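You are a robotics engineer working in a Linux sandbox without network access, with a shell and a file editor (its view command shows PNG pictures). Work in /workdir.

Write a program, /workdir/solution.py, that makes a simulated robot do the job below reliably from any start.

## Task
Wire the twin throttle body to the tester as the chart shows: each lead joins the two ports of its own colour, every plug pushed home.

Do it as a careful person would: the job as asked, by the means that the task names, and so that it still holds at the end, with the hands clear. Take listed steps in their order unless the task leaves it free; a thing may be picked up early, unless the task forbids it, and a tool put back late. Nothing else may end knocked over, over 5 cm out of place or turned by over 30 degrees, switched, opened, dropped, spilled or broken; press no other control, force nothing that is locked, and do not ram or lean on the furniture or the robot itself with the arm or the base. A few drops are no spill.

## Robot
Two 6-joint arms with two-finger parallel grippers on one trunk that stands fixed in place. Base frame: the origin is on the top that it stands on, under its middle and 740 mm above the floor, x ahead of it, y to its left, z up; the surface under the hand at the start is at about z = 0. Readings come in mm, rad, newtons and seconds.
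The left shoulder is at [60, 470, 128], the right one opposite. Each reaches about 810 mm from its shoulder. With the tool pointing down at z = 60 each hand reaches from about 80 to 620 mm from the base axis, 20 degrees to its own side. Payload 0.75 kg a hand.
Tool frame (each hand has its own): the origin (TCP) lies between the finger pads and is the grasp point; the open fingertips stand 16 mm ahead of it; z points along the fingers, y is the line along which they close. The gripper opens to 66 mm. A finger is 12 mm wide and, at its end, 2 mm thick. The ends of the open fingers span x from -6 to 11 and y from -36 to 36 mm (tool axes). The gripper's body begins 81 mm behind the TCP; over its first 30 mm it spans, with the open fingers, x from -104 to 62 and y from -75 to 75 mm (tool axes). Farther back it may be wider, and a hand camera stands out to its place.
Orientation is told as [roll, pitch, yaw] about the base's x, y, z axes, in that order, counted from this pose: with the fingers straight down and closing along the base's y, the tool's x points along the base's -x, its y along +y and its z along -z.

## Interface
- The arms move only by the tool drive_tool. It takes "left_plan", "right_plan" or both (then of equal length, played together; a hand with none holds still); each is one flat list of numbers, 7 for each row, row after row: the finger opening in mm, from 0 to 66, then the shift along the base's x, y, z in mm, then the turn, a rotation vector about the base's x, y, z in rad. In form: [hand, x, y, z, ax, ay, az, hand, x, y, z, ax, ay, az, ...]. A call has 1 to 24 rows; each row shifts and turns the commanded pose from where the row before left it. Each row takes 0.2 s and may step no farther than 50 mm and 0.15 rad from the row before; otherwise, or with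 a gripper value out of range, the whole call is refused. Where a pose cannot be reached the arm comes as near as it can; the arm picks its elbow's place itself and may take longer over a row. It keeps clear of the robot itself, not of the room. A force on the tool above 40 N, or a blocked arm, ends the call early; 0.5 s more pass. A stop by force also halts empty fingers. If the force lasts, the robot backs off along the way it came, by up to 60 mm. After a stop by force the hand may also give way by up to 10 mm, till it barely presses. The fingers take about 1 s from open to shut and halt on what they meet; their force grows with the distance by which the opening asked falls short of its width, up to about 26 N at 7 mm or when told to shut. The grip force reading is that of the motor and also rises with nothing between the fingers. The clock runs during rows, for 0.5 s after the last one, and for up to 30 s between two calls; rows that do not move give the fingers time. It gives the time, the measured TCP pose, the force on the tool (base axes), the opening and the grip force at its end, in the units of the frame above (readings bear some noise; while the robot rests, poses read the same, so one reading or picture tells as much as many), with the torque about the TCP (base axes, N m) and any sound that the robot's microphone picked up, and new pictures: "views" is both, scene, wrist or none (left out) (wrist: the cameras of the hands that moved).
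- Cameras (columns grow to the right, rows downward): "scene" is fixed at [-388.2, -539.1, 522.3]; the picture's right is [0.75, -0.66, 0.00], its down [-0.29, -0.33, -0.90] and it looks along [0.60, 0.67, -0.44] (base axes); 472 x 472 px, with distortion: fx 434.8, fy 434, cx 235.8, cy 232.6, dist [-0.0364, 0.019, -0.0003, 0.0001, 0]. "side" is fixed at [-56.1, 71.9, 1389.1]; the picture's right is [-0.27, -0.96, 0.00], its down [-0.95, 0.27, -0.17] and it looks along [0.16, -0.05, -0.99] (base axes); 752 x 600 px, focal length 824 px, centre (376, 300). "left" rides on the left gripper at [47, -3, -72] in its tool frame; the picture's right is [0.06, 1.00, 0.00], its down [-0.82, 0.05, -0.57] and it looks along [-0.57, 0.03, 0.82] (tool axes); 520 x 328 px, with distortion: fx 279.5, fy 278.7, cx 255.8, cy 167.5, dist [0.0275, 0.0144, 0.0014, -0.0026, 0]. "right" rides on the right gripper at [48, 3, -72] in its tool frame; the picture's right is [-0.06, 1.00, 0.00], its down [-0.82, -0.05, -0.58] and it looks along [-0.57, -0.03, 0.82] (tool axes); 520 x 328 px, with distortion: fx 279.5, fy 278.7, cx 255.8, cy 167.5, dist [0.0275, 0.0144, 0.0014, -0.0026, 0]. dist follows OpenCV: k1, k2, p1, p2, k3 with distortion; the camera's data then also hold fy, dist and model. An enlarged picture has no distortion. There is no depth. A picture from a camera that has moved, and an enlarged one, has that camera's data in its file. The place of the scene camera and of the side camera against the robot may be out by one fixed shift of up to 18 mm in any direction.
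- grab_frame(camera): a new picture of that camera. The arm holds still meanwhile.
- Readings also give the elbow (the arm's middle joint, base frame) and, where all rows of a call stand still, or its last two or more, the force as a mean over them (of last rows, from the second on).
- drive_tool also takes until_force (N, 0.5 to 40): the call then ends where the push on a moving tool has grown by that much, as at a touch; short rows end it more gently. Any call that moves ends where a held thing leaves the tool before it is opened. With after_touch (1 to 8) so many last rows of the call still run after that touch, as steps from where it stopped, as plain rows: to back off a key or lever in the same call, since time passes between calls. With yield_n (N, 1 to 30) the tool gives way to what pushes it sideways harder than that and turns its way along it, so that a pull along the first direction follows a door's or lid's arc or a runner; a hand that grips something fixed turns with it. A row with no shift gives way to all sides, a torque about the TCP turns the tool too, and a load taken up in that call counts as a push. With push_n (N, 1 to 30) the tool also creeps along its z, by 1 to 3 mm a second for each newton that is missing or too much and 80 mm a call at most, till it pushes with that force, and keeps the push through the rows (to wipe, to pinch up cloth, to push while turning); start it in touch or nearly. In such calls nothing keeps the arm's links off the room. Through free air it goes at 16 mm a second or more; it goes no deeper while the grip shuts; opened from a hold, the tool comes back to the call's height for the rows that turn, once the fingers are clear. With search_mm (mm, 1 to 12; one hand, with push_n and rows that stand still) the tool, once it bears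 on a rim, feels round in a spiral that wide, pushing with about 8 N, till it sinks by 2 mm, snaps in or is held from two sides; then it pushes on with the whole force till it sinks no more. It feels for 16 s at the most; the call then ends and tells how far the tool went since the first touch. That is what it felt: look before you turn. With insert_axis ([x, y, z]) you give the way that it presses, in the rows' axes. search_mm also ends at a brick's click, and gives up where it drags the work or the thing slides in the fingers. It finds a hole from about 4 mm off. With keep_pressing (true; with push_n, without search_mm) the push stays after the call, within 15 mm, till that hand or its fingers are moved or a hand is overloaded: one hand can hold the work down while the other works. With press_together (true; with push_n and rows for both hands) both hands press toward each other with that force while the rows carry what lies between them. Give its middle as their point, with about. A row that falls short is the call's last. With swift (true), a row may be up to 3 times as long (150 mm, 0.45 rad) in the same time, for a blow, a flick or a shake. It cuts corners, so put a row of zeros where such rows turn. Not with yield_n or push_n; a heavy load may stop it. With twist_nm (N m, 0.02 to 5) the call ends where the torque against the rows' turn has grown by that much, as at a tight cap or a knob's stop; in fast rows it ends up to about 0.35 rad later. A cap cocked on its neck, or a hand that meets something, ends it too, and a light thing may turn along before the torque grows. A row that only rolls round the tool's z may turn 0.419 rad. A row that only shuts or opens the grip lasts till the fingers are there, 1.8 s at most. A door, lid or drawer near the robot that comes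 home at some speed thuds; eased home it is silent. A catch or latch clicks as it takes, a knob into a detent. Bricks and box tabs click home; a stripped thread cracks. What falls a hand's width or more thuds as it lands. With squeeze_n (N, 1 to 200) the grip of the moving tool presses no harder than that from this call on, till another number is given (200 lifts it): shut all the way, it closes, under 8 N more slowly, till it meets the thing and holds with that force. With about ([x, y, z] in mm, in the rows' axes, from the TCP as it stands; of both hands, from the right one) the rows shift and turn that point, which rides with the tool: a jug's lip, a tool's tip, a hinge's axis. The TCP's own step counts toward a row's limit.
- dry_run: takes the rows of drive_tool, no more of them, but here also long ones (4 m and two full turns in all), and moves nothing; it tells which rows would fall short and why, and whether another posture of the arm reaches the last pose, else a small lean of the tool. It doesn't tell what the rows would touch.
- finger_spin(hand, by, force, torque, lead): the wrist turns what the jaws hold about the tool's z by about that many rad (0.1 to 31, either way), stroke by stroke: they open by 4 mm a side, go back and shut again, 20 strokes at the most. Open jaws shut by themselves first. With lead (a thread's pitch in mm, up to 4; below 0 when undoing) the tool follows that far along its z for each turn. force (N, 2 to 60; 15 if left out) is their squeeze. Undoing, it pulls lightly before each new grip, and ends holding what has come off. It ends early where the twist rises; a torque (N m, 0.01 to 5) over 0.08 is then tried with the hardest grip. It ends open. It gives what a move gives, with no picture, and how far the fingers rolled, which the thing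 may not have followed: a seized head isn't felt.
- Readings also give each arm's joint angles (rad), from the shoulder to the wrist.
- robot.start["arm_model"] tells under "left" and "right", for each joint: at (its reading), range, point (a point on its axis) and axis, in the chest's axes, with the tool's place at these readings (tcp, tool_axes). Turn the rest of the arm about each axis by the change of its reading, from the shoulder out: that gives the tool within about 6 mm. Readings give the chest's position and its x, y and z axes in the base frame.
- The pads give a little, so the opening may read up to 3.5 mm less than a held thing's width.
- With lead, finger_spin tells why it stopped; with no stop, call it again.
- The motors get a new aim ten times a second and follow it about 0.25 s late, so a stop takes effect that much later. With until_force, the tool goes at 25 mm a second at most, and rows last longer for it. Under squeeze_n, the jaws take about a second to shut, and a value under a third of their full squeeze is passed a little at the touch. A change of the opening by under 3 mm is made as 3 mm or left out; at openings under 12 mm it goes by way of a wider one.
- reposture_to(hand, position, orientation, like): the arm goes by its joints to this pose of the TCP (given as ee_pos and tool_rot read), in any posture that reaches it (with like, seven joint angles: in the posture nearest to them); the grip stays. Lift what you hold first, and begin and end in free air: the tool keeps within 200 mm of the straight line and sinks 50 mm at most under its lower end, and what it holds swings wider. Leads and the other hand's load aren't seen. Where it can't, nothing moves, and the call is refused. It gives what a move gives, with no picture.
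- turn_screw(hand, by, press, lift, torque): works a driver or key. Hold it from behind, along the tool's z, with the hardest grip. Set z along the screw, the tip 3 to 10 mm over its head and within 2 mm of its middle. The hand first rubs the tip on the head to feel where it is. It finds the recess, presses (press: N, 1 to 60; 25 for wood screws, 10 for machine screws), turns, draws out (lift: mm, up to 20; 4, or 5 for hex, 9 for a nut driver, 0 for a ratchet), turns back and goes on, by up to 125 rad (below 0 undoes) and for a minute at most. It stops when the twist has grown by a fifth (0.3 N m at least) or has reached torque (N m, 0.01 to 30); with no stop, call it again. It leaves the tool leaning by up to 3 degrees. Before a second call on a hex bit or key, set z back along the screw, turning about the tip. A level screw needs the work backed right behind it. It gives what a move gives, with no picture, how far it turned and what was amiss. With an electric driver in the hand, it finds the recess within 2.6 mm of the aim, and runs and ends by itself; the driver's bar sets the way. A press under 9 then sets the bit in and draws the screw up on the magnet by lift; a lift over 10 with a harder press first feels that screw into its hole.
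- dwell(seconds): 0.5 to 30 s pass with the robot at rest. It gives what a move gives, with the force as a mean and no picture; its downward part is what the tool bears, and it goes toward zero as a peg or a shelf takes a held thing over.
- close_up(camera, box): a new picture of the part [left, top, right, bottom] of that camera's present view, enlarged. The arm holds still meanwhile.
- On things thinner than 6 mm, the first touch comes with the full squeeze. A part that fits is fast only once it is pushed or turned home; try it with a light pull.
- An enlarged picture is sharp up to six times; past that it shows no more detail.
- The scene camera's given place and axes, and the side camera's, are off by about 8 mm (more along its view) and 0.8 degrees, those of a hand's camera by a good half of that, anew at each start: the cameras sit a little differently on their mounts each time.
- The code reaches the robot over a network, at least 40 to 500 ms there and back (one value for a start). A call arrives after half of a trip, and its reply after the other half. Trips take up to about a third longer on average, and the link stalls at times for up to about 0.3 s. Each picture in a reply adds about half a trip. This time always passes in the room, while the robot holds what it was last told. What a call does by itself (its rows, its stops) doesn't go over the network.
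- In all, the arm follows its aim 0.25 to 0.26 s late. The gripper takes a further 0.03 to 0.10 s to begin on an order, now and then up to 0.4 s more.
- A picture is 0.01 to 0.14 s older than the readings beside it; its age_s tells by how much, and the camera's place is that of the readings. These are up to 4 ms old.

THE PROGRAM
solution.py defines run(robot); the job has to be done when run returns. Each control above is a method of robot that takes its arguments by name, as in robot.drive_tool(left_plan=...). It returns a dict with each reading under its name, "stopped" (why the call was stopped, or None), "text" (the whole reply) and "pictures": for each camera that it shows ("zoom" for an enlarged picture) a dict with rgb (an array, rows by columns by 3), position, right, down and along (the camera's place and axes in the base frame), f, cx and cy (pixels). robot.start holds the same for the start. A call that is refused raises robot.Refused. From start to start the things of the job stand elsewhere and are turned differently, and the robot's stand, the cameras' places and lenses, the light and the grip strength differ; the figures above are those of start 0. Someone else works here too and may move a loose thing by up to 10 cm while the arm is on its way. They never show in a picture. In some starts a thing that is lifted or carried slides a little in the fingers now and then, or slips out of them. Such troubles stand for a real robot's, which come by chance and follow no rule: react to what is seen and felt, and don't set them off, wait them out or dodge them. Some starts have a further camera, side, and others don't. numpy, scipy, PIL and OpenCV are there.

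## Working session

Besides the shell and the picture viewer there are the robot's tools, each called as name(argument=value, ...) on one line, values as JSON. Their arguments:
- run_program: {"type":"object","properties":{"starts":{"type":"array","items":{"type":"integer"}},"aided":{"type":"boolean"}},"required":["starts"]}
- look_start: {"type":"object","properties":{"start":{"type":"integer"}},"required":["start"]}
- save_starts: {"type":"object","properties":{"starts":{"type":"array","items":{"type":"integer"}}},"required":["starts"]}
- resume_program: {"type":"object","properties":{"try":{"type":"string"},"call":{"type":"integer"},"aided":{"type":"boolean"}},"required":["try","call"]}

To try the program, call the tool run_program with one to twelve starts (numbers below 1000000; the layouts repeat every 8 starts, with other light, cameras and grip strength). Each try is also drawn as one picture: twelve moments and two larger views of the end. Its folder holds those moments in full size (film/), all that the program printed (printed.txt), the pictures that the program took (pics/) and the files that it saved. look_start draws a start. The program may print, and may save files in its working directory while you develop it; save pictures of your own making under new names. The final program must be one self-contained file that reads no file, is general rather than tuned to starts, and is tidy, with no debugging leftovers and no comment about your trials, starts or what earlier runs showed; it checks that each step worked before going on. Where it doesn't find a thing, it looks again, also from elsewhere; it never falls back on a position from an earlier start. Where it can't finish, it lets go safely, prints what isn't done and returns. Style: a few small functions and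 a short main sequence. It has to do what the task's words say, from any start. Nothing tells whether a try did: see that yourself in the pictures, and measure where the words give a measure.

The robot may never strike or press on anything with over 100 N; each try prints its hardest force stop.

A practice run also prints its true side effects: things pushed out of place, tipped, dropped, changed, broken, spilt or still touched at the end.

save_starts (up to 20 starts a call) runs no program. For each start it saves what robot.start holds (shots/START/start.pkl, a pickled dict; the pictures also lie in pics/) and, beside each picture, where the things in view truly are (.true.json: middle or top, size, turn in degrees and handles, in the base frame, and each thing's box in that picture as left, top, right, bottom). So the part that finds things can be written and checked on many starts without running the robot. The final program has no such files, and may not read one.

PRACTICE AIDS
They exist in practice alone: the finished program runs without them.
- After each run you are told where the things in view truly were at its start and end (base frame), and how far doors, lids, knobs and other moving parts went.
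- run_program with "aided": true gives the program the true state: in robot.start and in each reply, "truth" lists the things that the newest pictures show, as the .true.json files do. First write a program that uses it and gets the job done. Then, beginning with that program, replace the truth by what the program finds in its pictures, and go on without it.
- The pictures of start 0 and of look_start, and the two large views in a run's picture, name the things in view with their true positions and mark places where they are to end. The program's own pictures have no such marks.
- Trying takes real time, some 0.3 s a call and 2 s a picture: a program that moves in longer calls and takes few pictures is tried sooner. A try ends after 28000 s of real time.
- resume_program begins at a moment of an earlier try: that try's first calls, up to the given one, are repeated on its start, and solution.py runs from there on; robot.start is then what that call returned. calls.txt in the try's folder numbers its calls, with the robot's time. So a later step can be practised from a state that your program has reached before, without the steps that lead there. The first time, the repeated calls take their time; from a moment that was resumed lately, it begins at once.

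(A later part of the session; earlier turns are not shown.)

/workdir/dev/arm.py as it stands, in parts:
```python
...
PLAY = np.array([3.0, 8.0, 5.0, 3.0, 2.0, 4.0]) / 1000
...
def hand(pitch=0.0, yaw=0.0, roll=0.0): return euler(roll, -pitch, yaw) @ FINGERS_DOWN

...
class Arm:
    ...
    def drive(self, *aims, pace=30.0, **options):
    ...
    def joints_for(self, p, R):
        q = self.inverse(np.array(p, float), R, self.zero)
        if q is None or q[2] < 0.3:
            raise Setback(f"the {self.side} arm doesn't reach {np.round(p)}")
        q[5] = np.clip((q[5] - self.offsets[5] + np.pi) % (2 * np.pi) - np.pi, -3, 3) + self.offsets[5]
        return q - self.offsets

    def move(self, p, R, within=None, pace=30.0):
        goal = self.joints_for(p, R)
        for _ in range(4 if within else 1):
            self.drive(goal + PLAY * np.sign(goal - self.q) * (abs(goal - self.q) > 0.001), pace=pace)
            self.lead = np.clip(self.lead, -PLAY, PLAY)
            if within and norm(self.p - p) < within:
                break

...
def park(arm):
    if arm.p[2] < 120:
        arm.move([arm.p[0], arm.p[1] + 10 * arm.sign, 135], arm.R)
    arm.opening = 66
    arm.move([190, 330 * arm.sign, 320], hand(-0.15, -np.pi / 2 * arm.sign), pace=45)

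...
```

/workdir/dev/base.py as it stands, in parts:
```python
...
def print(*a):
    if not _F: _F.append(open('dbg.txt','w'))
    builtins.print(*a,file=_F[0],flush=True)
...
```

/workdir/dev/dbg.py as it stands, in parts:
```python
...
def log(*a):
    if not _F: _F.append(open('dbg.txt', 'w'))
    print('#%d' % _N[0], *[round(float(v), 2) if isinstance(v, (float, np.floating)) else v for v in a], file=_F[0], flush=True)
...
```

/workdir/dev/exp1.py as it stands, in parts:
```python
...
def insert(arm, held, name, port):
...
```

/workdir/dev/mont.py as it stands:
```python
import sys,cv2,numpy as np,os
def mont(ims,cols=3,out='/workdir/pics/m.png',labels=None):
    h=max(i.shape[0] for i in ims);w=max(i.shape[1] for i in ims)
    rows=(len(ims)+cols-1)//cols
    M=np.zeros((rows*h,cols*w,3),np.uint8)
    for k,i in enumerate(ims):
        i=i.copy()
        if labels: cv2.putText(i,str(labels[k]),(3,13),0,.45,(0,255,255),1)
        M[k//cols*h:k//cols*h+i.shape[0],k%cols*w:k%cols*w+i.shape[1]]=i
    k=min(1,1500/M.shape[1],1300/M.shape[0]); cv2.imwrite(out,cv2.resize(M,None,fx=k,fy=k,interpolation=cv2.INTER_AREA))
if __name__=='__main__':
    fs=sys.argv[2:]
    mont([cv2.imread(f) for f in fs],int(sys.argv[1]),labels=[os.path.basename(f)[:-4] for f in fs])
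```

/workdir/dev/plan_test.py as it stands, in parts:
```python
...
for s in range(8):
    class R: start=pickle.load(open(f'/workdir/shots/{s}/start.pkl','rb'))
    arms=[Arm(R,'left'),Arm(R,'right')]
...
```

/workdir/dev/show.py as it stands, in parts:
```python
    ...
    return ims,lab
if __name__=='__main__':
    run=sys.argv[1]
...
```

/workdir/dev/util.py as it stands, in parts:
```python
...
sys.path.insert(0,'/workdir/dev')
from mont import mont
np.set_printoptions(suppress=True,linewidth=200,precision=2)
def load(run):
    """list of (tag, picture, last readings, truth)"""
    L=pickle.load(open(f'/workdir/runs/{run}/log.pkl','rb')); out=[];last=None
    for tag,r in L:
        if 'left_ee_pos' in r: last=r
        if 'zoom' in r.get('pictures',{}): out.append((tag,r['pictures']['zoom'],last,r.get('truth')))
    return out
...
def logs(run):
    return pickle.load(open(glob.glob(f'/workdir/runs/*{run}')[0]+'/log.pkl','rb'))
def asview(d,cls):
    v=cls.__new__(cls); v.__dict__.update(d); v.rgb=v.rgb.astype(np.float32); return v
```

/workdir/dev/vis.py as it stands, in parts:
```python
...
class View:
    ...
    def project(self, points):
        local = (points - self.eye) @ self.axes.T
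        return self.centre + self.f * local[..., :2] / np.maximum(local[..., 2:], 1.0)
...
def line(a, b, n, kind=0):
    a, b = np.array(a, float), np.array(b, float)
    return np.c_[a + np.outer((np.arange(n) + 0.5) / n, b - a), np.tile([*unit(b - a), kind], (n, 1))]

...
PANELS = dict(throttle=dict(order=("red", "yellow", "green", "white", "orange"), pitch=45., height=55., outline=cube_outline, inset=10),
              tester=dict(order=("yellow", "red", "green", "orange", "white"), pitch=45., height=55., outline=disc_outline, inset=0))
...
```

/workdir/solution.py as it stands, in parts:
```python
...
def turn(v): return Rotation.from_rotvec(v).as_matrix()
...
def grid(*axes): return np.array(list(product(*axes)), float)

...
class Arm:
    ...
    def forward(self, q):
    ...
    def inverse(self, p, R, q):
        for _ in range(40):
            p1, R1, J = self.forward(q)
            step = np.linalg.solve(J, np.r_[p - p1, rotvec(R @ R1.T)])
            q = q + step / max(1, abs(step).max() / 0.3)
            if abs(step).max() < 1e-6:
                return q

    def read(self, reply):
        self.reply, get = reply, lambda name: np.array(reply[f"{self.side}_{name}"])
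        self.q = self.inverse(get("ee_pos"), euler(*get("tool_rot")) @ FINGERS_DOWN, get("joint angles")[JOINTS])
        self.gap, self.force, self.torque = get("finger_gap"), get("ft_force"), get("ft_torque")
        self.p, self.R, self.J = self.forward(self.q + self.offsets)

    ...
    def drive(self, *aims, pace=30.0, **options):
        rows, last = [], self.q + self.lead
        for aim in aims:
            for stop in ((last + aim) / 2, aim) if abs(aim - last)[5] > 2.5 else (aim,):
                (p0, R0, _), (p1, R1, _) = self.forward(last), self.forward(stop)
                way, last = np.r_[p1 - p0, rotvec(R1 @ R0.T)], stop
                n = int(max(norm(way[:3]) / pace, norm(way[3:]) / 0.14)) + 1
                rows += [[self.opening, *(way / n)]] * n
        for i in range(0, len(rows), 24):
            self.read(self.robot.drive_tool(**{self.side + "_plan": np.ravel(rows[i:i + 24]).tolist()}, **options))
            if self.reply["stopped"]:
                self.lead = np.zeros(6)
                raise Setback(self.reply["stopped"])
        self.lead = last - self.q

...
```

View /workdir/pics/m.png

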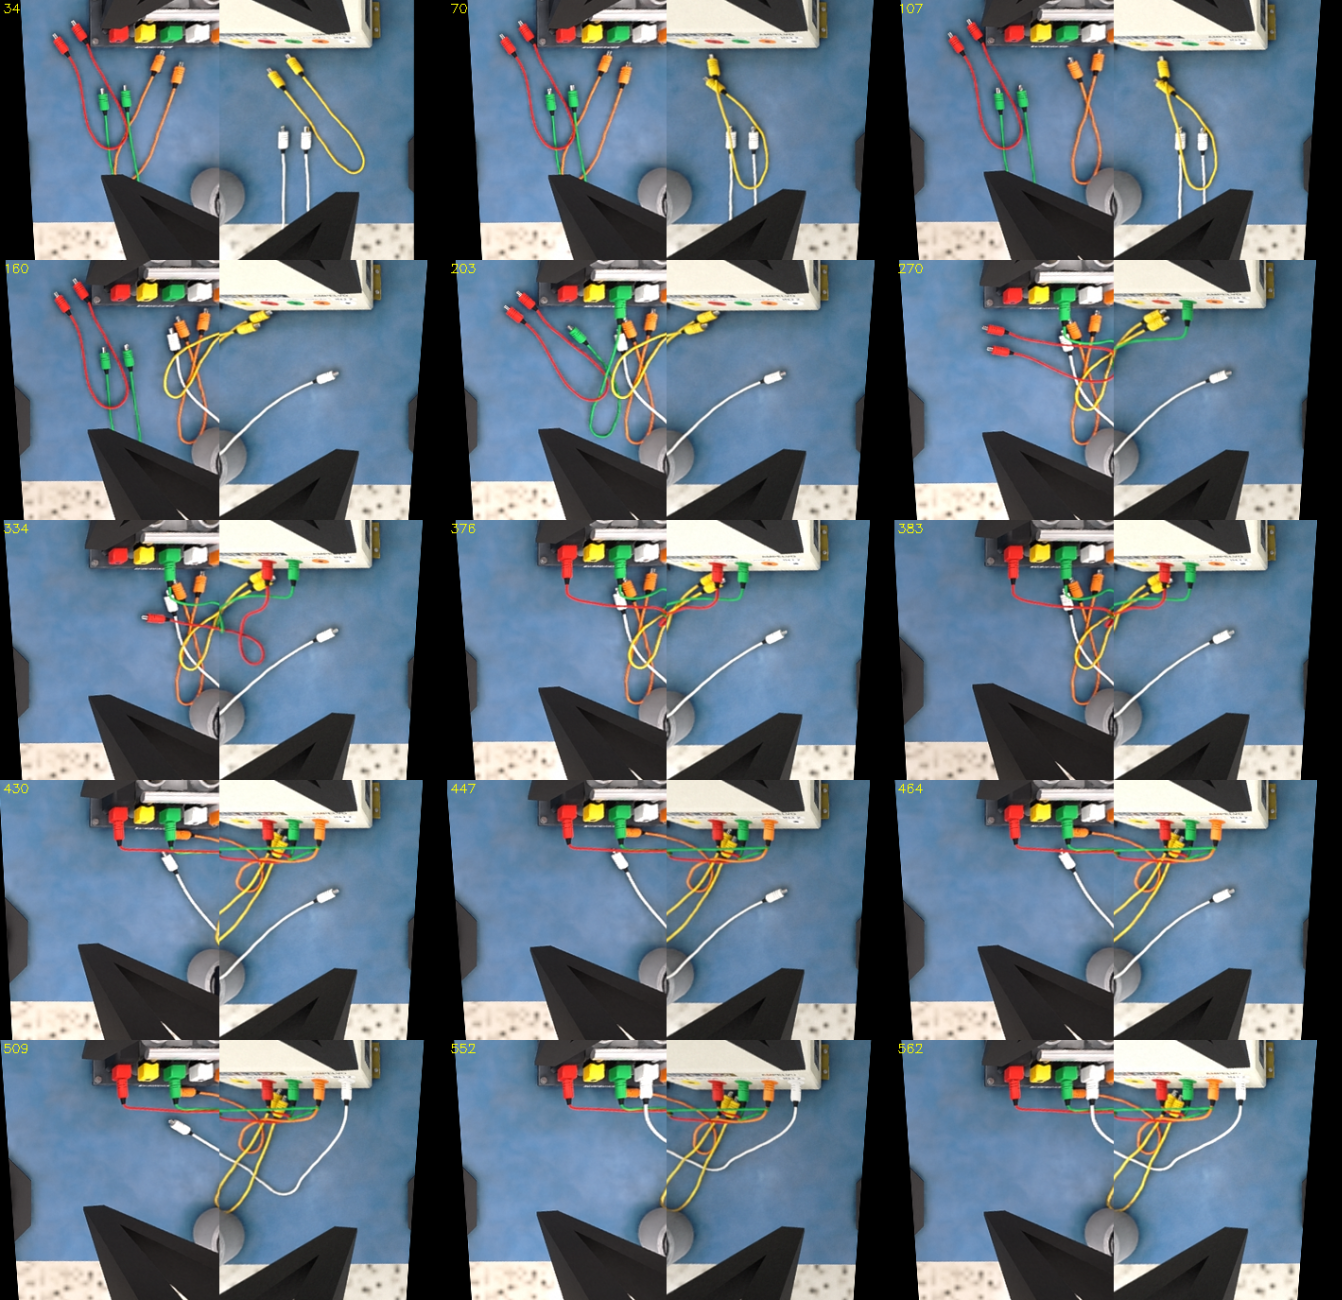

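```bash
cd /workdir/runs; r(){ awk -v a=$2 -v b=$3 '{n=substr($1,2)+0} n>=a&&n<=b' $1/dbg.txt | grep -v TEXT | cut -c1-150; }; r 013_start0 55 66; r 013_start0 92 103; r 013_start0 490 505;  r 013_start6 351 362; r 013_start6 484 499
```

```text
#55 held [-19.48   0.08  10.72] [-57.05   0.86  -5.24] 0.89 14.6
#55 port [ 3.14 -4.08 -4.39] [ 0.   -0.02 -0.05] 1.0 plug at [-22.55  -1.39  -1.98] F [-3.8 -6.4  0.1]
#57 held [-19.46   0.13  10.75] [-57.06   0.86  -5.19] 0.91 14.6
#57 port [ 2.61 -4.05 -4.42] [-0.    0.37 -0.02] 0.92 plug at [-15.15  -1.09  -3.16] F [-3.9 -6.9  0. ]
#59 held [-19.48   0.07  10.7 ] [-57.05   0.79  -5.34] 0.91 14.6
#59 port [ 2.08 -4.08 -4.3 ] [-0.    0.12 -0.02] 0.75 plug at [-13.51   1.02  -1.95] F [-2.7 -4.7 -1.1]
#61 held [-19.49   0.07  10.71] [-57.05   0.78  -5.29] 0.91 14.6
#61 port [ 2.11 -3.9  -4.27] [ 0.   -0.06 -0.14] 0.75 plug at [-12.32   0.86  -1.59] F [-6.7 -5.7 -2.3]
#62 push 7 [-12.1    0.64  -1.26] [-10.3  -1.   -1.7] False
#64 PUSHED tester yellow 7 False
#65 inspect tester yellow [0. 0. 0.] [-0.24 -0.05  0.25] 0.55 1.0
#92 held [-21.26  -0.2   13.64] [-56.3   -0.55  10.66] 0.87 14.5
#92 port [ 1.74  0.13 -2.37] [ 0.21 -0.6   0.06] 0.74 plug at [-21.87   2.28  -3.66] F [-3.   8.6 -0.7]
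#94 held [-21.3   -0.17  13.68] [-56.31  -0.53  10.59] 0.96 14.5
#94 port [ 1.54  0.08 -3.01] [ 0.28 -0.3   0.11] 0.71 plug at [-15.06   0.56  -0.16] F [-2.4  6.6 -0.9]
#96 held [-21.27  -0.19  13.65] [-56.29  -0.51  10.68] 0.91 14.5
#96 port [ 2.15 -0.19 -2.77] [ 0.36 -0.52  0.07] 0.71 plug at [-12.42   0.39  -2.5 ] F [-2.7  6.2  0.3]
#98 held [-21.27  -0.17  13.66] [-56.29  -0.49  10.7 ] 0.94 14.5
#98 port [ 2.24 -0.13 -2.58] [ 0.39 -0.42  0.15] 0.72 plug at [-11.82  -0.17  -1.36] F [-4.8  7.6 -2.2]
#99 push 7 [-11.92  -0.61  -1.08] [-10.3   5.9  -1.6] False
#101 PUSHED throttle orange 7 False
#102 inspect throttle orange [0. 0. 0.] [0.65 0.03 0.37] 0.55 0.8
#490 held [-19.51  -0.15  14.94] [-56.2    0.11  11.17] 0.88 14.6
#490 port [-1.72 -3.55  0.25] [ 0.  -0.2  0. ] 0.62 plug at [-12.42  -0.51  -0.99] F [-2.8 -4.6 -0.7]
#492 held [-19.53  -0.13  14.95] [-56.21   0.14  11.13] 0.87 14.6
#492 port [-1.5  -3.66  0.09] [ 0.   -0.15  0.1 ] 0.4 plug at [-9.07 -1.25 -0.06] F [-4.5 -4.3 -1.3]
#493 push 7 [-7.13 -0.64  0.56] [-5.6 -2.3 -4.7] False
#494 push 13 [-5.29 -0.92  1.  ] [-13.6  -1.7  -3.2] False
#495 push 17 [-4.27 -0.64  1.29] [-18.6  -1.9  -1.8] False
#496 push 20 [-3.37 -0.35  0.92] [-24.   -3.9   0.3] False
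#497 push 23 [-3.17 -0.3   0.92] [-23.7  -2.5  -1.4] False
#498 push 26 [-1.84 -0.44  1.23] [-25.5  -0.7  -0.9] False
#499 push 29 [-0.72 -0.41  1.12] [-29.3  -1.5  -0.1] False
#500 push 32 [ 1.82 -0.52  0.62] [-31.4  -1.6  -1.4] False
#501 push 35 [ 4.57 -0.43  0.75] [-33.3  -1.3  -2.8] False
#503 PUSHED tester white 35 False
#504 inspect tester white [ 1.03 -0.54 -0.84] [-0.19 -0.09 -0.49] 0.8 0.58
#351 held [-18.48  -0.45  15.46] [-56.08  -0.92  11.73] 0.91 14.4
#351 port [ 1.29 -3.45  0.09] [ 0.5  -0.62  0.75] 0.83 plug at [-22.39  -0.24  -4.18] F [ 0.6  4.6 -2.1]
#353 held [-18.45  -0.43  15.42] [-56.08  -0.88  11.74] 0.91 14.4
#353 port [ 1.18 -3.73 -0.07] [ 0.38 -0.65  0.72] 0.74 plug at [-17.96  -2.07  -3.71] F [ 0.5  2.4 -3.3]
#355 held [-18.48  -0.44  15.48] [-56.07  -0.87  11.78] 0.96 14.4
#355 port [ 1.46 -3.98  0.04] [ 0.48 -0.06  0.8 ] 0.72 plug at [-12.59  -0.68  -1.39] F [-1.5 -1.9 -2.7]
#357 held [-18.42  -0.43  15.47] [-56.03  -0.87  11.94] 0.93 14.4
#357 port [ 1.77 -3.57  0.19] [0.19 0.01 0.7 ] 0.58 plug at [-11.46   0.69   2.12] F [-4.6 -9.9 -4.7]
#358 push 7 [-11.37   0.25   2.11] [-11.4  -7.6  -4.8] False
#360 PUSHED throttle white 7 False
#361 inspect throttle white [0. 0. 0.] [ 0.09 -0.03  0.24] 0.55 0.88
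#484 held [-19.57  -0.47  15.45] [-55.99  -0.98  12.13] 0.85 14.4
#484 port [ 0.23 -0.01  0.15] [-0.   -0.31  0.01] 0.19 plug at [-12.34   0.3   -0.66] F [-5.3 -2.  -1.1]
#486 held [-19.62  -0.44  15.51] [-56.01  -0.92  12.03] 0.87 14.4
#486 port [ 0.05 -0.45 -0.08] [-0.   -0.06  0.09] 0.14 plug at [-10.07   1.34  -1.8 ] F [-8.6 -2.2 -2.1]
#487 push 7 [-9.95  0.67 -1.94] [-8.1  1.1 -4.5] False
#488 push 13 [-9.85  0.53 -1.93] [-14.7   0.1  -3.7] False
#489 push 17 [-9.93  0.33 -1.72] [-18.8   0.8  -3.3] False
#490 push 20 [-9.83  0.21 -1.71] [-16.9   2.2  -1.9] False
#491 push 23 [-9.65  0.06 -1.63] [-20.5   0.5  -4.3] False
#492 push 26 [-9.45  0.04 -1.43] [-23.7   1.8  -3.8] False
#493 push 29 [-8.98  0.1  -0.94] [-23.4   3.4  -4.8] False
#494 push 32 [-8.46  0.16 -0.61] [-26.4   2.5  -5.3] False
#495 push 35 [-6.47  0.13  0.45] [-28.8   1.9  -3.8] False
#497 PUSHED tester white 35 False
#498 inspect tester white [0. 0. 0.] [ 0.58  4.29 -0.92] 0.55 1.0
```

```bash
cd /workdir/dev; cat > pick.py <<'E'
import sys
from util import *
from vis import *
k=float(sys.argv[1]); ims=[];lab=[]
for spec in sys.argv[2:]:
    run,ns=spec.split(':'); L=logs(run)
    for n in ns.split(','):
        S=[(t,d) for m,t,d in L if m==int(n) and 'view' in d]
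        if not S: print('none',run,n,[m for m,t,d in L if abs(m-int(n))<6 and 'view' in d]); continue
        v=asview(S[0][1]['view'],View); im=np.ascontiguousarray(v.rgb[...,::-1].astype(np.uint8))
        for t,d in S:
            if 'p' in d:
                o=PANELS[d['name']]['outline'] if 'name' in d else plug_outline
                for q in v.project(d['p']+o((v.eye-d['p'])@d['F'])[:,:3]@d['F'].T): cv2.circle(im,tuple(int(x) for x in np.clip(q,-1e4,1e4)*16),14,(255,0,255),-1,cv2.LINE_AA,4)
        ims.append(cv2.resize(im[:,100:420],None,fx=k,fy=k,interpolation=cv2.INTER_AREA)); lab.append(run[-3:]+' '+n)
mont(ims,min(len(ims),int(4.6/k)),labels=lab)
E
python3 pick.py 0.9 013_start0:56,62,99,153,493 013_start6:358,429,452,487,499
```

```text
none 013_start0 56 [53, 53, 55, 55, 57, 57, 59, 59, 61, 61]
none 013_start0 62 [57, 57, 59, 59, 61, 61, 65, 65]
none 013_start0 99 [94, 94, 96, 96, 98, 98, 102, 102]
none 013_start0 493 [488, 488, 490, 490, 492, 492]
none 013_start6 358 [353, 353, 355, 355, 357, 357, 361, 361]
none 013_start6 487 [482, 482, 484, 484, 486, 486]
none 013_start6 499 [498, 498, 503, 503]
```

View /workdir/pics/m.png

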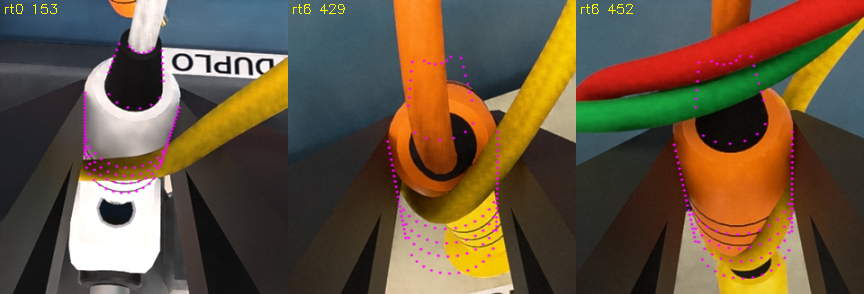

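```bash
cd /workdir/dev; cat > fr.py <<'E'
import sys; sys.path.insert(0,'/workdir')
from solution import *
from util import logs
import pickle, matplotlib; matplotlib.use('Agg'); import matplotlib.pyplot as plt
def series(run,s,side):
    class R: start=pickle.load(open(f'/workdir/shots/{s}/start.pkl','rb'))
    a=Arm(R,side); p,Rm,_=a.forward(a.q); out=[]; c0=a.q.copy()
    for n,t,d in logs(run):
        if t!='drive_tool' or side+'_plan' not in d['args']: continue
        q0=a.q.copy()
        for r in np.reshape(d['args'][side+'_plan'],(-1,7)): p=p+r[1:4]; Rm=turn(r[4:])@Rm
        a.read(d['reply'])
        if d['reply']['stopped']: break
        c=a.inverse(p,Rm,a.q)
        if abs(a.force[0])<5: out.append((n,a.q-q0,c-a.q,c0-q0,c-q0,a.q.copy(),a.p.copy()))
        c0=c
    return [np.array(v) for v in zip(*out)]
if __name__=='__main__':
    fig,ax=plt.subplots(4,6,figsize=(16,9))
    for i,(run,s,side) in enumerate((('013_start0',0,'left'),('013_start0',0,'right'),('013_start3',3,'left'),('013_start6',6,'right'))):
        n,dq,lead,l0,ask,q,p=series(run,s,side)
        for j in range(6):
            ax[i,j].scatter(dq[:,j]*1000,lead[:,j]*1000,c=q[:,1],s=10,cmap='jet'); ax[i,j].set_xscale('symlog',linthresh=2); ax[i,j].grid(); ax[i,j].set_xticks([-100,-10,-1,1,10,100])
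    plt.tight_layout(); plt.savefig('/workdir/pics/m.png',dpi=90)
E
python3 fr.py
```

```text
Traceback (most recent call last):
  File "/workdir/dev/fr.py", line 4, in <module>
    import pickle, matplotlib; matplotlib.use('Agg'); import matplotlib.pyplot as plt
    ^^^^^^^^^^^^^^^^^^^^^^^^^
ModuleNotFoundError: No module named 'matplotlib'
```

View /workdir/pics/m.png

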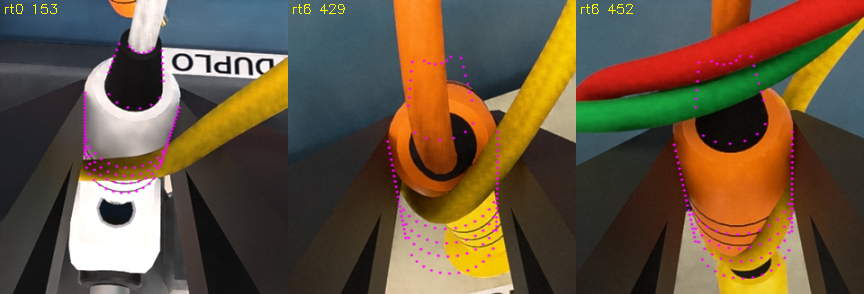

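```bash
cd /workdir/dev; python3 - <<'E'
s=open('fr.py').read().replace(", matplotlib; matplotlib.use('Agg'); import matplotlib.pyplot as plt","\nfrom mont import mont")
s=s[:s.index("    fig,ax")]+'''    ims=[]
    for spec in sys.argv[1:]:
        run,side=spec.split(':')
        n,dq,lead,l0,ask,q,p=series(run,int(run.split('start')[1]),side)
        for j in range(6):
            im=np.full((220,230,3),255,np.uint8); X=lambda v:int(115+17*np.arcsinh(v)); Y=lambda v:int(110-7*v)
            for v in (-100,-10,-1,0,1,10,100): cv2.line(im,(X(v),0),(X(v),220),(220,220,220),1)
            for v in (-10,-5,0,5,10): cv2.line(im,(0,Y(v)),(230,Y(v)),(200,200,200) if v else (0,0,0),1)
            for a,b,c in zip(dq[:,j]*1000,lead[:,j]*1000,q[:,1]):
                t=np.clip((c+.4)/1.4,0,1); cv2.circle(im,(X(a),Y(b)),2,(int(255*(1-t)),int(200*(1-abs(2*t-1))),int(255*t)),-1)
            im[:,-2:]=0; im[-2:]=0; ims.append(im)
    mont(ims,6)
'''
open('fr.py','w').write(s)
E
python3 fr.py 013_start0:left 013_start0:right 013_start3:left 013_start6:right
```

```text
(no output)
```

View /workdir/pics/m.png

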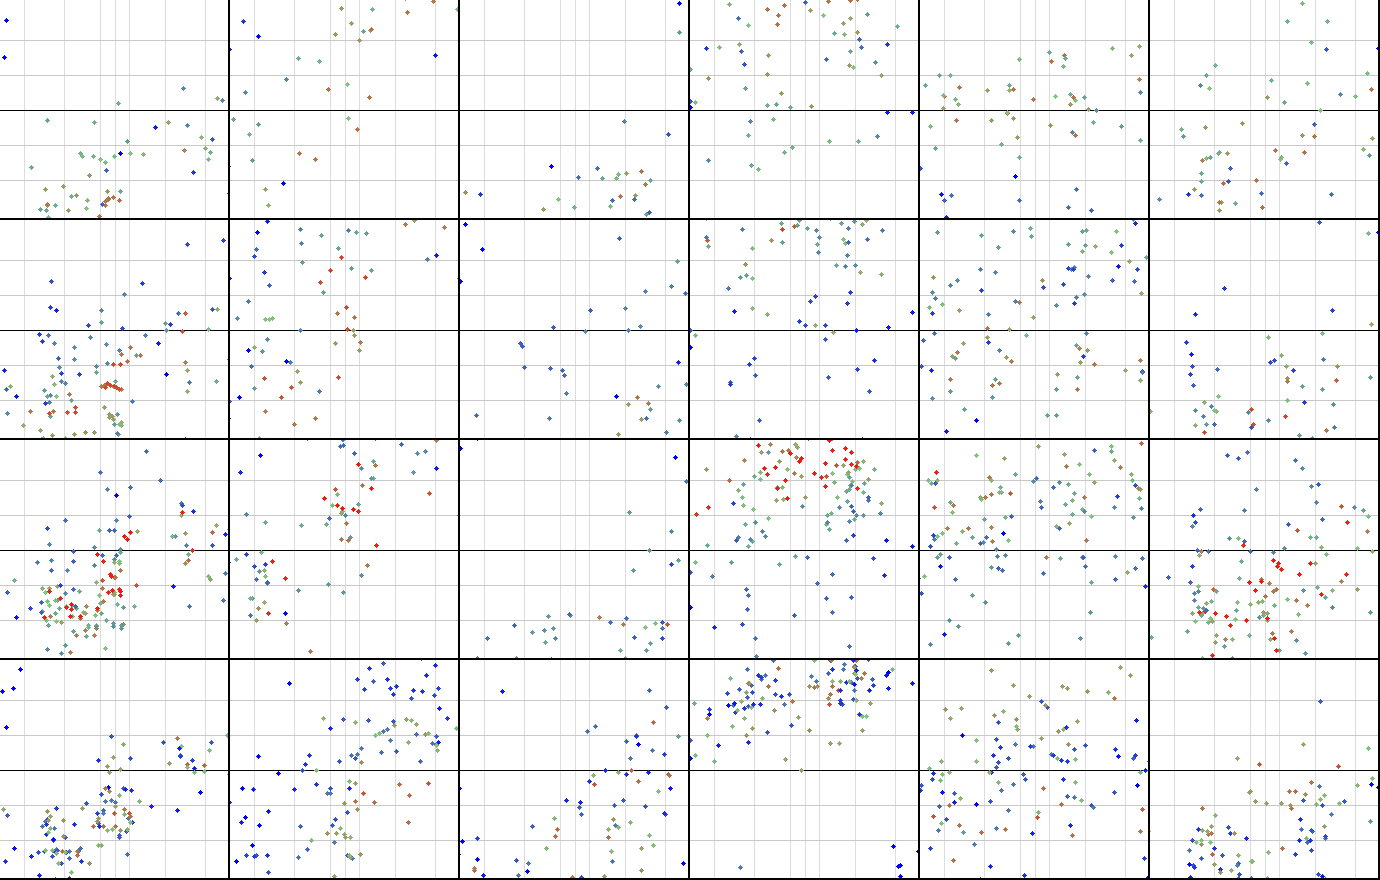

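```bash
cd /workdir/dev; python3 - <<'E'
s=open('fr.py').read()
s=s.replace("a.q.copy(),a.p.copy()))","a.q.copy(),np.linalg.inv(a.J)@np.block([[np.eye(3),np.zeros((3,3))],[np.zeros((3,3)),Rm]])))")
s=s.replace("        for j in range(6):\n","""        A=np.array([np.c_[M,np.diag(np.sign(d)),np.eye(6)] for M,d in zip(p,dq)]).reshape(-1,18); b=lead.ravel(); m=(abs(dq)>.003).ravel()
        x=np.linalg.lstsq(A[m],b[m],rcond=None)[0]; print(spec,x[:3],x[3:]*1000); lead=lead-p@x[:6]
        for j in range(6):
""")
open('fr.py','w').write(s)
E
python3 fr.py 013_start0:left 013_start0:right 013_start3:left 013_start6:right
```

```text
013_start0:left [ -0.02   1.08 -10.21] [-17.05  14.5   56.26   4.57   8.9    6.92   1.8    1.03   4.78  -3.76  -7.18 -19.32  -1.13   5.16  55.09]
013_start0:right [ 0.83  1.2  -7.89] [ 21.78  15.95 -33.92   6.22   9.73   8.43   2.35   1.15   6.18  -1.29 -11.97 -10.79  -1.74   2.22  31.14]
013_start3:left [ 0.59 -1.39 -6.22] [-16.93  12.86  39.96   3.87  10.42   5.95   2.2    0.78   6.13  -0.01 -14.31  -6.66  -1.57  -1.83  42.22]
013_start6:right [ 0.04  1.16 -3.55] [  3.02  13.66 -42.92   5.9    8.02   7.79   2.17   1.35   5.19   1.06 -13.33 -10.33  -2.28   4.14  44.52]
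```

View /workdir/pics/m.png

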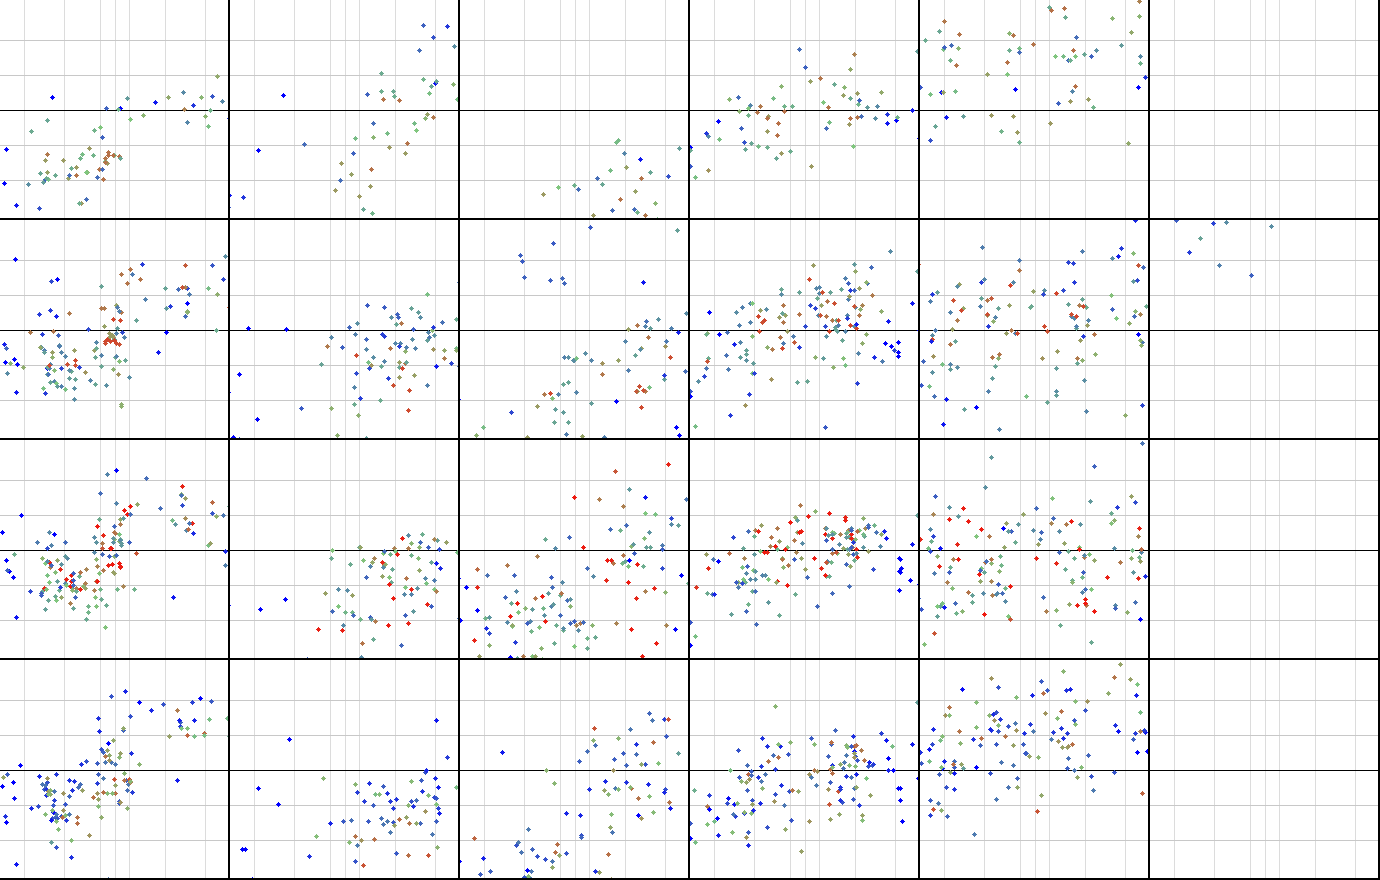

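```bash
cd /workdir/dev; cat > fr2.py <<'E'
from fr import *
np.set_printoptions(precision=1)
for spec in sys.argv[1:]:
    run,side=spec.split(':')
    n,dq,lead,l0,ask,q,p=series(run,int(run.split('start')[1]),side); dq=dq*1000; dl=(lead-l0)*1000
    small=(abs(dq).max(1)<50)&(np.r_[9,np.diff(n)]<=2)&(np.r_[999,abs(dq[:-1]).max(1)]<120); prev=np.r_[dq[:1],dq[:-1]]
    print(spec)
    for j in range(6):
        m=small&(abs(dq[:,j])>1.5)&(abs(prev[:,j])>1.5); same=m&(dq[:,j]*prev[:,j]>0); rev=m&~same
        f=lambda k: np.percentile(dl[k,j]*np.sign(dq[k,j]),[10,50,90]) if k.sum() else None
        print('  ',j,'same',same.sum(),f(same),'rev',rev.sum(),f(rev))
    if spec==sys.argv[1]:
        for i in np.nonzero((n>36)&(n<62))[0]: print(n[i],'cmd',dq[i]+dl[i],'dq',dq[i])
E
python3 fr2.py 013_start0:right 013_start0:left 013_start3:left 013_start6:right
```

```text
013_start0:right
   0 same 19 [-6.4 -1.1  1.3] rev 3 [ 8.9  9.5 10.9]
   1 same 22 [-17.   -2.    1.8] rev 7 [ 1.8 14.8 22.2]
   2 same 25 [-6.2 -0.5  3.5] rev 5 [-1.3  1.4  2.2]
   3 same 16 [-6.4 -3.3 -1.3] rev 23 [-3.2 -0.7  3.9]
   4 same 21 [-7.4 -3.2  0.7] rev 30 [-5.4 -0.6  3.1]
   5 same 21 [-10.6  -6.    0.3] rev 15 [-0.2  3.3 11.3]
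37 cmd [ -38.3  159.4   26.9  -49.  -184.8   48.8] dq [ -24.7  151.9   33.4  -50.5 -186.4   48.8]
39 cmd [-18.7  66.4  -6.8 -21.6 -67.1  25.7] dq [-17.6  67.7   1.1 -22.8 -74.   31. ]
40 cmd [ -1.2 -16.3  -4.4   8.3   3.8 -13. ] dq [ -2.1   0.2   0.1  11.9  10.6 -13.8]
41 cmd [  3.  -11.3  -1.   -6.4  -6.6   4.4] dq [ -0.9  -6.5  -1.1 -12.6  -4.1   8.5]
42 cmd [ 2.9 -4.9  4.9  9.2 -2.5 -8. ] dq [ 0.6 -6.9 -0.6  9.4 -7.7 -6.1]
44 cmd [-14.7  62.7  -1.8 -27.2 -43.5  21.4] dq [ -5.4  41.6  -0.1 -27.9 -48.4  19.1]
45 cmd [-3.6  7.8 -0.2  7.3  7.3 -8.2] dq [-5.2  7.5 -0.   9.3  9.3 -4.9]
47 cmd [-0.  0. -0.  0.  0. -0.] dq [-0.5  0.8 -0.4  1.7  1.6 -1.9]
48 cmd [  49.2 -267.3  -21.    96.2  270.3  -80.3] dq [  35.  -249.3  -21.5   96.2  279.7  -80.2]
50 cmd [ 180.   364.2 -492.2 -117.9  372.4  802.9] dq [ 199.5  353.1 -473.8 -148.7  356.2  830.2]
51 cmd [ -42.3   68.8   53.2  -11.1 -125.    19.7] dq [ -34.1   63.9   39.8  -10.8 -118.4   14.8]
52 cmd [-8.9 -7.7  4.3  6.1 -5.  -7.9] dq [-9.   1.8  0.1  5.3 -0.5  1.7]
54 cmd [-220.7   95.6 -188.5  468.2  200.9 -448.6] dq [-228.    88.1 -168.3  468.2  182.9 -447.1]
56 cmd [-18.3  15.1 -21.5   8.5  11.8 -30.9] dq [-19.7  17.8 -24.5  12.8  17.1 -29. ]
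58 cmd [ -1.5 -12.4  -5.5  -6.9  -4.3  -6.9] dq [-0.1 -0.5 -4.   0.6 -4.2 -8.9]
013_start0:left
   0 same 12 [-4.  -0.5  4.6] rev 0 None
   1 same 15 [-10.1  -3.1   1.7] rev 2 [ 9.5 17.6 25.7]
   2 same 15 [-4.  -1.3  3.7] rev 6 [ 1.7  8.4 18.4]
   3 same 4 [-2.6 -2.1 -1.3] rev 12 [-3.   0.3  5.7]
   4 same 7 [-6.  -2.7 -0.7] rev 12 [-2.6  1.3  3.7]
   5 same 13 [-8.2 -3.1  1.3] rev 5 [-7.6 -1.8  4.1]
013_start3:left
   0 same 20 [-3.1 -0.5  4. ] rev 1 [8.1 8.1 8.1]
   1 same 25 [-10.2  -3.3   3.8] rev 7 [ 9.3 14.2 26.8]
   2 same 30 [-8.7 -2.5  3.6] rev 9 [-0.1  8.3 14.7]
   3 same 23 [-4.8 -1.9  2.6] rev 25 [-1.1  1.7  6.8]
   4 same 26 [-11.6  -5.5   2. ] rev 40 [-6.5 -2.3  4.3]
   5 same 17 [-9.7 -2.3  3.6] rev 13 [-3.   4.3  9.2]
013_start6:right
   0 same 24 [-3.9 -0.   4.8] rev 2 [ 4.6  7.4 10.3]
   1 same 17 [-9.6 -1.6  0.1] rev 4 [ 9.7 11.9 13.6]
   2 same 34 [-11.6  -1.7   2.7] rev 9 [ 2.4  7.1 12.2]
   3 same 18 [-7.7 -3.8  0.2] rev 26 [-5.5 -2.   4.8]
   4 same 14 [-8.6 -4.2  0. ] rev 29 [-5.1 -1.   2.3]
   5 same 35 [-10.2  -3.6   4. ] rev 17 [-2.7  4.6 12.4]
```

```bash
cd /workdir/dev; cat > exp5.py <<'E'

def run(robot):
    np.set_printoptions(precision=1)
    arms = [Arm(robot, "left"), Arm(robot, "right")]
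    park(arms[0]); arm = arms[1]
    arm.move([225, -85, 75], hand(.2))
    c = arm.q + arm.lead
    for j, n in ((0, 10), (1, 14), (2, 14), (3, 6), (4, 6)):
        out = []
        for s in [2] * n + [-2] * n:
            q0 = arm.q; c = c + np.eye(6)[j] * s / 1000
            arm.drive(c); out.append((arm.q - q0) * 1000)
        out = np.array(out); log(j, out[:, j], 'others', abs(np.delete(out, j, 1)).max(0))
    rng = np.random.default_rng(0)
    for mode in ('plain', 'hold', 'dither'):
        out = []
        for k in range(10):
            c1 = arm.joints_for(np.array([225, -85, 75]) + rng.normal(size=3) * 3, hand(.2))
            if mode == 'dither':
                arm.drive(*[c1 + np.array([6, 11, 9, 3, 2, 6]) / 1000 * a * (-1) ** i for i, a in enumerate(np.linspace(2, .6, 8))], c1, pace=50)
            else:
                arm.drive(*[c1 + PLAY * np.sign(c1 - arm.q)] * (1 if mode == 'plain' else 5))
            out.append(np.r_[(arm.q - c1) * 1000, arm.p - arm.forward(c1)[0]])
        log(mode, np.mean(out, 0), np.std(out, 0))
E
cat vis.py arm.py exp5.py dbg.py > ../solution.py
```

```text
(no output)
```

run_program(starts=[0], aided=true)

```text
start 0: the program ran to its end; ended at 176 s after 132 calls; force stops 0; side effects: none; picture: runs/014_start0/film.png
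truly, at the start (base frame, mm): test lead middle [181.0, 232.0, 4.0]; test plug middle [289.0, 306.0, 8.0], turned -55.0 degrees; test plug middle [314.0, 270.0, 8.0], turned -56.0 degrees; test lead middle [128.0, -215.0, 3.0]; test plug middle [224.0, -117.0, 8.0], turned -54.0 degrees; test plug middle [250.0, -152.0, 8.0], turned -54.0 degrees; test lead middle [50.0, 184.0, 4.0]; test plug middle [181.0, 224.0, 8.0], turned -82.0 degrees; test plug middle [187.0, 181.0, 8.0], turned -84.0 degrees; test lead middle [-26.0, -149.0, 2.0]; test plug middle [109.0, -129.0, 8.0], turned -91.0 degrees; test plug middle [108.0, -173.0, 8.0], turned -91.0 degrees; test lead middle [117.0, 148.0, 3.0]; test plug middle [254.0, 119.0, 8.0], turned -112.0 degrees; test plug middle [231.0, 80.0, 8.0], turned -105.0 degrees; wiring chart middle [612.0, 103.0, 133.0], turned -93.0 degrees
truly, at the end (base frame, mm): test lead middle [181.0, 232.0, 4.0]; test plug middle [289.0, 306.0, 8.0], turned -55.0 degrees; test plug middle [314.0, 270.0, 8.0], turned -56.0 degrees; test lead middle [128.0, -215.0, 3.0]; test plug middle [224.0, -117.0, 8.0], turned -54.0 degrees; test plug middle [250.0, -152.0, 8.0], turned -54.0 degrees; test lead middle [50.0, 184.0, 4.0]; test plug middle [181.0, 224.0, 8.0], turned -82.0 degrees; test plug middle [187.0, 181.0, 8.0], turned -84.0 degrees; test lead middle [-26.0, -149.0, 2.0]; test plug middle [109.0, -129.0, 8.0], turned -91.0 degrees; test plug middle [108.0, -173.0, 8.0], turned -91.0 degrees; test lead middle [117.0, 148.0, 3.0]; test plug middle [254.0, 119.0, 8.0], turned -112.0 degrees; test plug middle [231.0, 80.0, 8.0], turned -105.0 degrees; wiring chart middle [612.0, 103.0, 133.0], turned -93.0 degrees
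```

```bash
cd /workdir/runs; cat 014_start0/dbg.txt | tr -s ' '
```

```text
#22 0 [-0.4 0.2 2.4 2.3 2.7 0.5 2.1 4.3 2.4 2.4 0.2 0.5 -0.3 -0.1 0.2 -5.5 -0. -5.1 -1.6 -1.7] others [1.2 6.7 4.5 5.4 6.1]
#50 1 [ 0.2 0.9 4.1 2.1 0.2 1.5 4.2 2.3 0.2 -0.6 3.6 3.6 -0.2 1. 3.4 0.4 -0.5 -0.4 0.4 -0.6 -0.5 -0.4 0.3 -1.4 -0.8 -0.2 -2.7 -3.6] others [1.4 2.3 2.7 7.1 5.1]
#78 2 [ 0.3 1.9 0.4 -1.4 7. 0.9 3.5 1. 0.4 0.3 5.1 7.8 -0.6 0.5 0.8 -0.1 -0.2 -0.6 -0.9 -1.1 -3.1 0.8 -5.4 -4.2 -2.8 -0.9 0.9 -4.3] others [1.5 1.5 3.9 7.3 3.5]
#90 3 [ 0.5 0.2 4.5 0.7 0.1 4.1 0.4 0.1 0.1 -6.2 0.1 -0. ] others [0.7 1.1 2.1 3.8 2.2]
#102 4 [ 0.6 0.3 -2.3 8.3 3.8 0.4 0.3 -0.5 0. 0.3 -3.1 -11.5] others [0.9 1.1 2.1 1.9 2.2]
#112 plain [ 5.5 2.7 17. -7.4 -7.2 9.7 -2.3 -3.4 -5.5] [1.9 4.3 8.1 1.1 3.6 2.4 1.1 2.1 1.3]
#122 hold [ 4.7 1.9 18.5 -6.6 -5.8 7.6 -2.4 -4.2 -5.7] [1.7 2.8 6.1 1.1 3.5 2.8 0.6 1.7 1.2]
#132 dither [ 5.5 2.9 22.5 -10.6 -6.6 8.6 -2.4 -5.4 -7.1] [1.6 2.6 2.8 1.3 2.4 2.1 0.5 0.7 1. ]
#132 real time 138.84
```

```bash
cd /workdir/runs; for s in 0 3 6; do awk '/ take 0 /{match($0,/miss \[[^]]*\]/); m=substr($0,RSTART,RLENGTH); match($0,/take 0 \[[^]]*\]/); t=substr($0,RSTART+7,RLENGTH-7); f=1} / held /{if(f){print $1,t,m,substr($0,index($0,"held")); f=0}}' 013_start$s/dbg.txt | tr -s ' '; done; grep -h inspect 013_start3/dbg.txt | tr -s ' '
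```

```text
#49 [ 269.41 -139.75 6.45] miss [ 0.22 -0.56 -0.24] held [-19.37 0.05 18.02] [-54. 0.58 19.16] 0.92 14.6
#86 [273.29 112.73 7.58] miss [-0.33 0.97 -1.5 ] held [-21.35 -0.08 13.7 ] [-56.31 -0.36 10.59] 0.92 14.5
#124 [ 130.19 -126.9 5.88] miss [ 0.57 -1.31 -0.41] held [-19.58 -0.12 15.43] [-56.22 0.2 11.1 ] 0.76 14.6
#147 [162.63 -9.46 4.58] miss [ 0.37 -0.06 -0.01] held [-14.68 0.21 23.1 ] [-47.39 -0.09 32.2 ] 0.66 14.5
#175 [202.29 226.68 7.29] miss [-0.58 1.23 -0.65] held [-20.25 -0.03 14.79] [-56.38 -0.23 10.21] 0.89 14.5
#219 [252.53 189.28 6.99] miss [-0.76 0.34 0.69] held [-20.85 0.02 11.72] [-57.29 -0.03 -1.24] 0.9 14.5
#242 [182.36 -21.75 3.33] miss [-0.84 -0.46 -1.81] held [-21.65 0.16 14.12] [-56.24 0.78 10.95] 0.9 14.5
#285 [210.43 237.51 7.64] miss [-0.34 -0.05 -0.22] held [-19.18 -0.01 14.79] [-56.33 -0.2 10.51] 0.96 14.6
#308 [178.93 -58.15 8.07] miss [-0.72 1.32 0.71] held [-20.89 0.17 16. ] [-56.72 0.82 8.08] 0.82 14.5
#347 [194.96 140.77 6.92] miss [0.67 0.43 0.33] held [-18.3 -0.03 16.6 ] [-55.32 -0.35 14.93] 0.87 14.5
#404 [278.18 31.61 2.89] miss [1.6 1.22 0.06] held [-18.07 0.06 16.4 ] [-55.73 0.7 13.31] 0.82 14.5
#479 [ 166.27 -224.03 6.6 ] miss [-0.02 -0.23 -0.04] held [-19.56 -0.08 14.92] [-56.22 0.29 11.08] 0.91 14.6
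#525 [219.21 96.93 6.53] miss [-0.81 0.28 -0.99] held [-19.23 -0.03 13.4 ] [-56.81 -0.26 7.48] 0.89 14.5
#51 [254.91 125.93 6.93] miss [ 0.14 -0.17 0.23] held [-19.14 0.06 15.92] [-56.19 0.53 11.23] 0.92 14.6
#88 [253.35 80.51 6.74] miss [ 1.22 -1.3 1.13] held [-19.3 0.21 16.99] [-56.16 0.9 11.36] 0.83 14.3
#108 [200.1 -24.6 6.2] miss [-0.83 -0.13 -1.04] held [-19.53 0.03 14.02] [-56.21 0.27 11.12] 0.84 14.3
#150 [ 127.29 -168.05 7.01] miss [-0.13 0.32 0.06] held [-20.33 0.28 15.61] [-56.28 0.8 10.72] 0.87 14.3
#175 [194.52 0.55 7.17] miss [0.98 0.51 0.14] held [-18.57 0.03 16.65] [-55.94 0.36 12.39] 0.91 14.6
#214 [ 141.62 -246.3 7.31] miss [ 0.56 -0.6 -0.88] held [-19.03 0.16 14.75] [-56.25 0.57 10.88] 0.85 14.3
#253 [ 275.44 -119.7 6.1 ] miss [-0.14 -0.45 0.24] held [-18.71 0.2 18.68] [-53.93 0.64 19.35] 0.87 14.3
#298 [279.22 -78.89 6.39] miss [0.58 0.77 0.3 ] held [-17.98 0.18 18.96] [-53.75 0.82 19.83] 0.84 14.3
#339 [198.33 -98.99 7.28] miss [ 0.65 -2.48 1.29] held [-19.64 0.37 13.97] [-56.24 1.34 10.87] 0.87 14.3
#381 [ 259.94 -121.57 5.79] miss [-1.55 0.55 -0.17] held [-20.51 0.23 18.48] [-54.08 0.7 18.92] 0.84 14.6
#424 [214.23 192.54 7.6 ] miss [-0.11 0.65 -0.16] held [-20.12 0.02 15.79] [-56.26 0.27 10.89] 0.91 14.6
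#448 [208.66 -54.16 4.92] miss [ 0.61 -0.31 -0.99] held [-18.35 0.33 16.07] [-55. 0.99 16.03] 0.92 14.3
#493 [223.82 230.16 6.23] miss [-0.02 0.86 0.07] held [-19.27 0.27 16.24] [-56.08 1.03 11.71] 0.93 14.6
#533 [ 224.6 -117.58 5.94] miss [ 0.59 0.1 -0.37] held [-16.89 0.19 13.2 ] [-56.26 0.72 10.84] 0.87 14.3
#49 [ 173.84 -202.29 9.32] miss [ 0.23 -0.01 -0.55] held [-20.01 -0.28 14.58] [-56.19 -0.48 11.21] 0.96 14.4
#74 [158.32 61.52 10.06] miss [-0.2 0.33 -1.56] held [-19.28 0.21 13.87] [-56.25 0.04 10.9 ] 0.95 14.4
#115 [ 151.97 -237.76 8.21] miss [-0.37 -0.05 -0.26] held [-19.84 -0.22 15.7 ] [-56.06 -0.32 11.85] 0.9 14.4
#160 [258.85 106.37 9.35] miss [ 0.33 1.54 -1.34] held [-19.53 0.27 14.12] [-56.22 0.15 11.08] 0.79 14.4
#199 [248.88 64.86 9.72] miss [ 0.28 -0.53 -0.11] held [-18.55 0.06 17.79] [-53.88 -0.25 19.5 ] 0.78 14.4
#220 [184.13 -16.44 9.05] miss [1.19 0.76 0.11] held [-19.59 -0.44 15.78] [-56.05 -0.9 11.87] 0.94 14.4
#260 [231.41 -7.6 9.65] miss [-0.09 -1.04 0.54] held [-19. 0.2 14.4] [-56.23 0.08 11.02] 0.86 14.4
#304 [266.48 -34.84 8.99] miss [ 0.9 -0.97 -0.57] held [-19.47 -0.33 15.18] [-56.17 -0.63 11.31] 0.87 14.4
#345 [ 113.3 -276.87 8.33] miss [ 0.56 -0.13 -0.57] held [-18.57 -0.43 15.55] [-56.08 -0.93 11.71] 0.96 14.4
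#383 [ 281.93 -144.3 7.55] miss [1.17 0.94 0.9 ] held [-17.72 0.17 22.04] [-50.04 0.5 27.91] 0.88 14.4
#429 [ 267.13 -191.07 8.44] miss [ 0.37 0.05 -0.62] held plug isn't made out
#452 [ 232.59 -181.36 8.28] miss [ 0.32 1.32 -0.19] held plug isn't made out
#473 [ 100.46 -331.83 7.74] miss [ 0.37 0.09 -0.51] held [-19.57 -0.37 15.4 ] [-55.99 -0.76 12.17] 0.89 14.4
#69 inspect throttle green [-0.12 0.08 0.36] [-0.26 0.16 0.39] 0.96 0.51
#130 inspect tester green [ 0.94 -0.24 -0.48] [ 0.4 -0.09 -0.22] 0.96 0.58
#195 inspect throttle white [-0.91 0.39 0.57] [-0.93 0.12 0.66] 0.94 0.54
#232 inspect tester white [ 0.34 -0.46 -0.76] [ 0.17 -0.01 -0.5 ] 0.88 0.58
#275 inspect tester orange [-0.04 -0.24 0.21] [-0.25 -0.02 -0.03] 0.95 0.57
#317 inspect throttle orange [-1.36 -0.05 0.74] [-1.17 -0.04 0.82] 0.94 0.54
#359 inspect throttle yellow [-0.23 0. 0.08] [-0.28 0.07 0.37] 0.91 0.53
#402 inspect tester yellow [ 0.36 -0.28 -0.41] [ 0.11 -0.04 -0.1 ] 0.92 0.56
#472 inspect tester red [0. 0. 0.] [-0.35 -1.27 0.01] 0.55 0.49
#513 inspect throttle red [-0.57 0.17 0. ] [-0.17 0.13 0.33] 0.96 0.52
#556 inspect tester red [ 0.27 -0.27 -0.93] [ 0.52 -0.05 -0.28] 0.96 0.57
```

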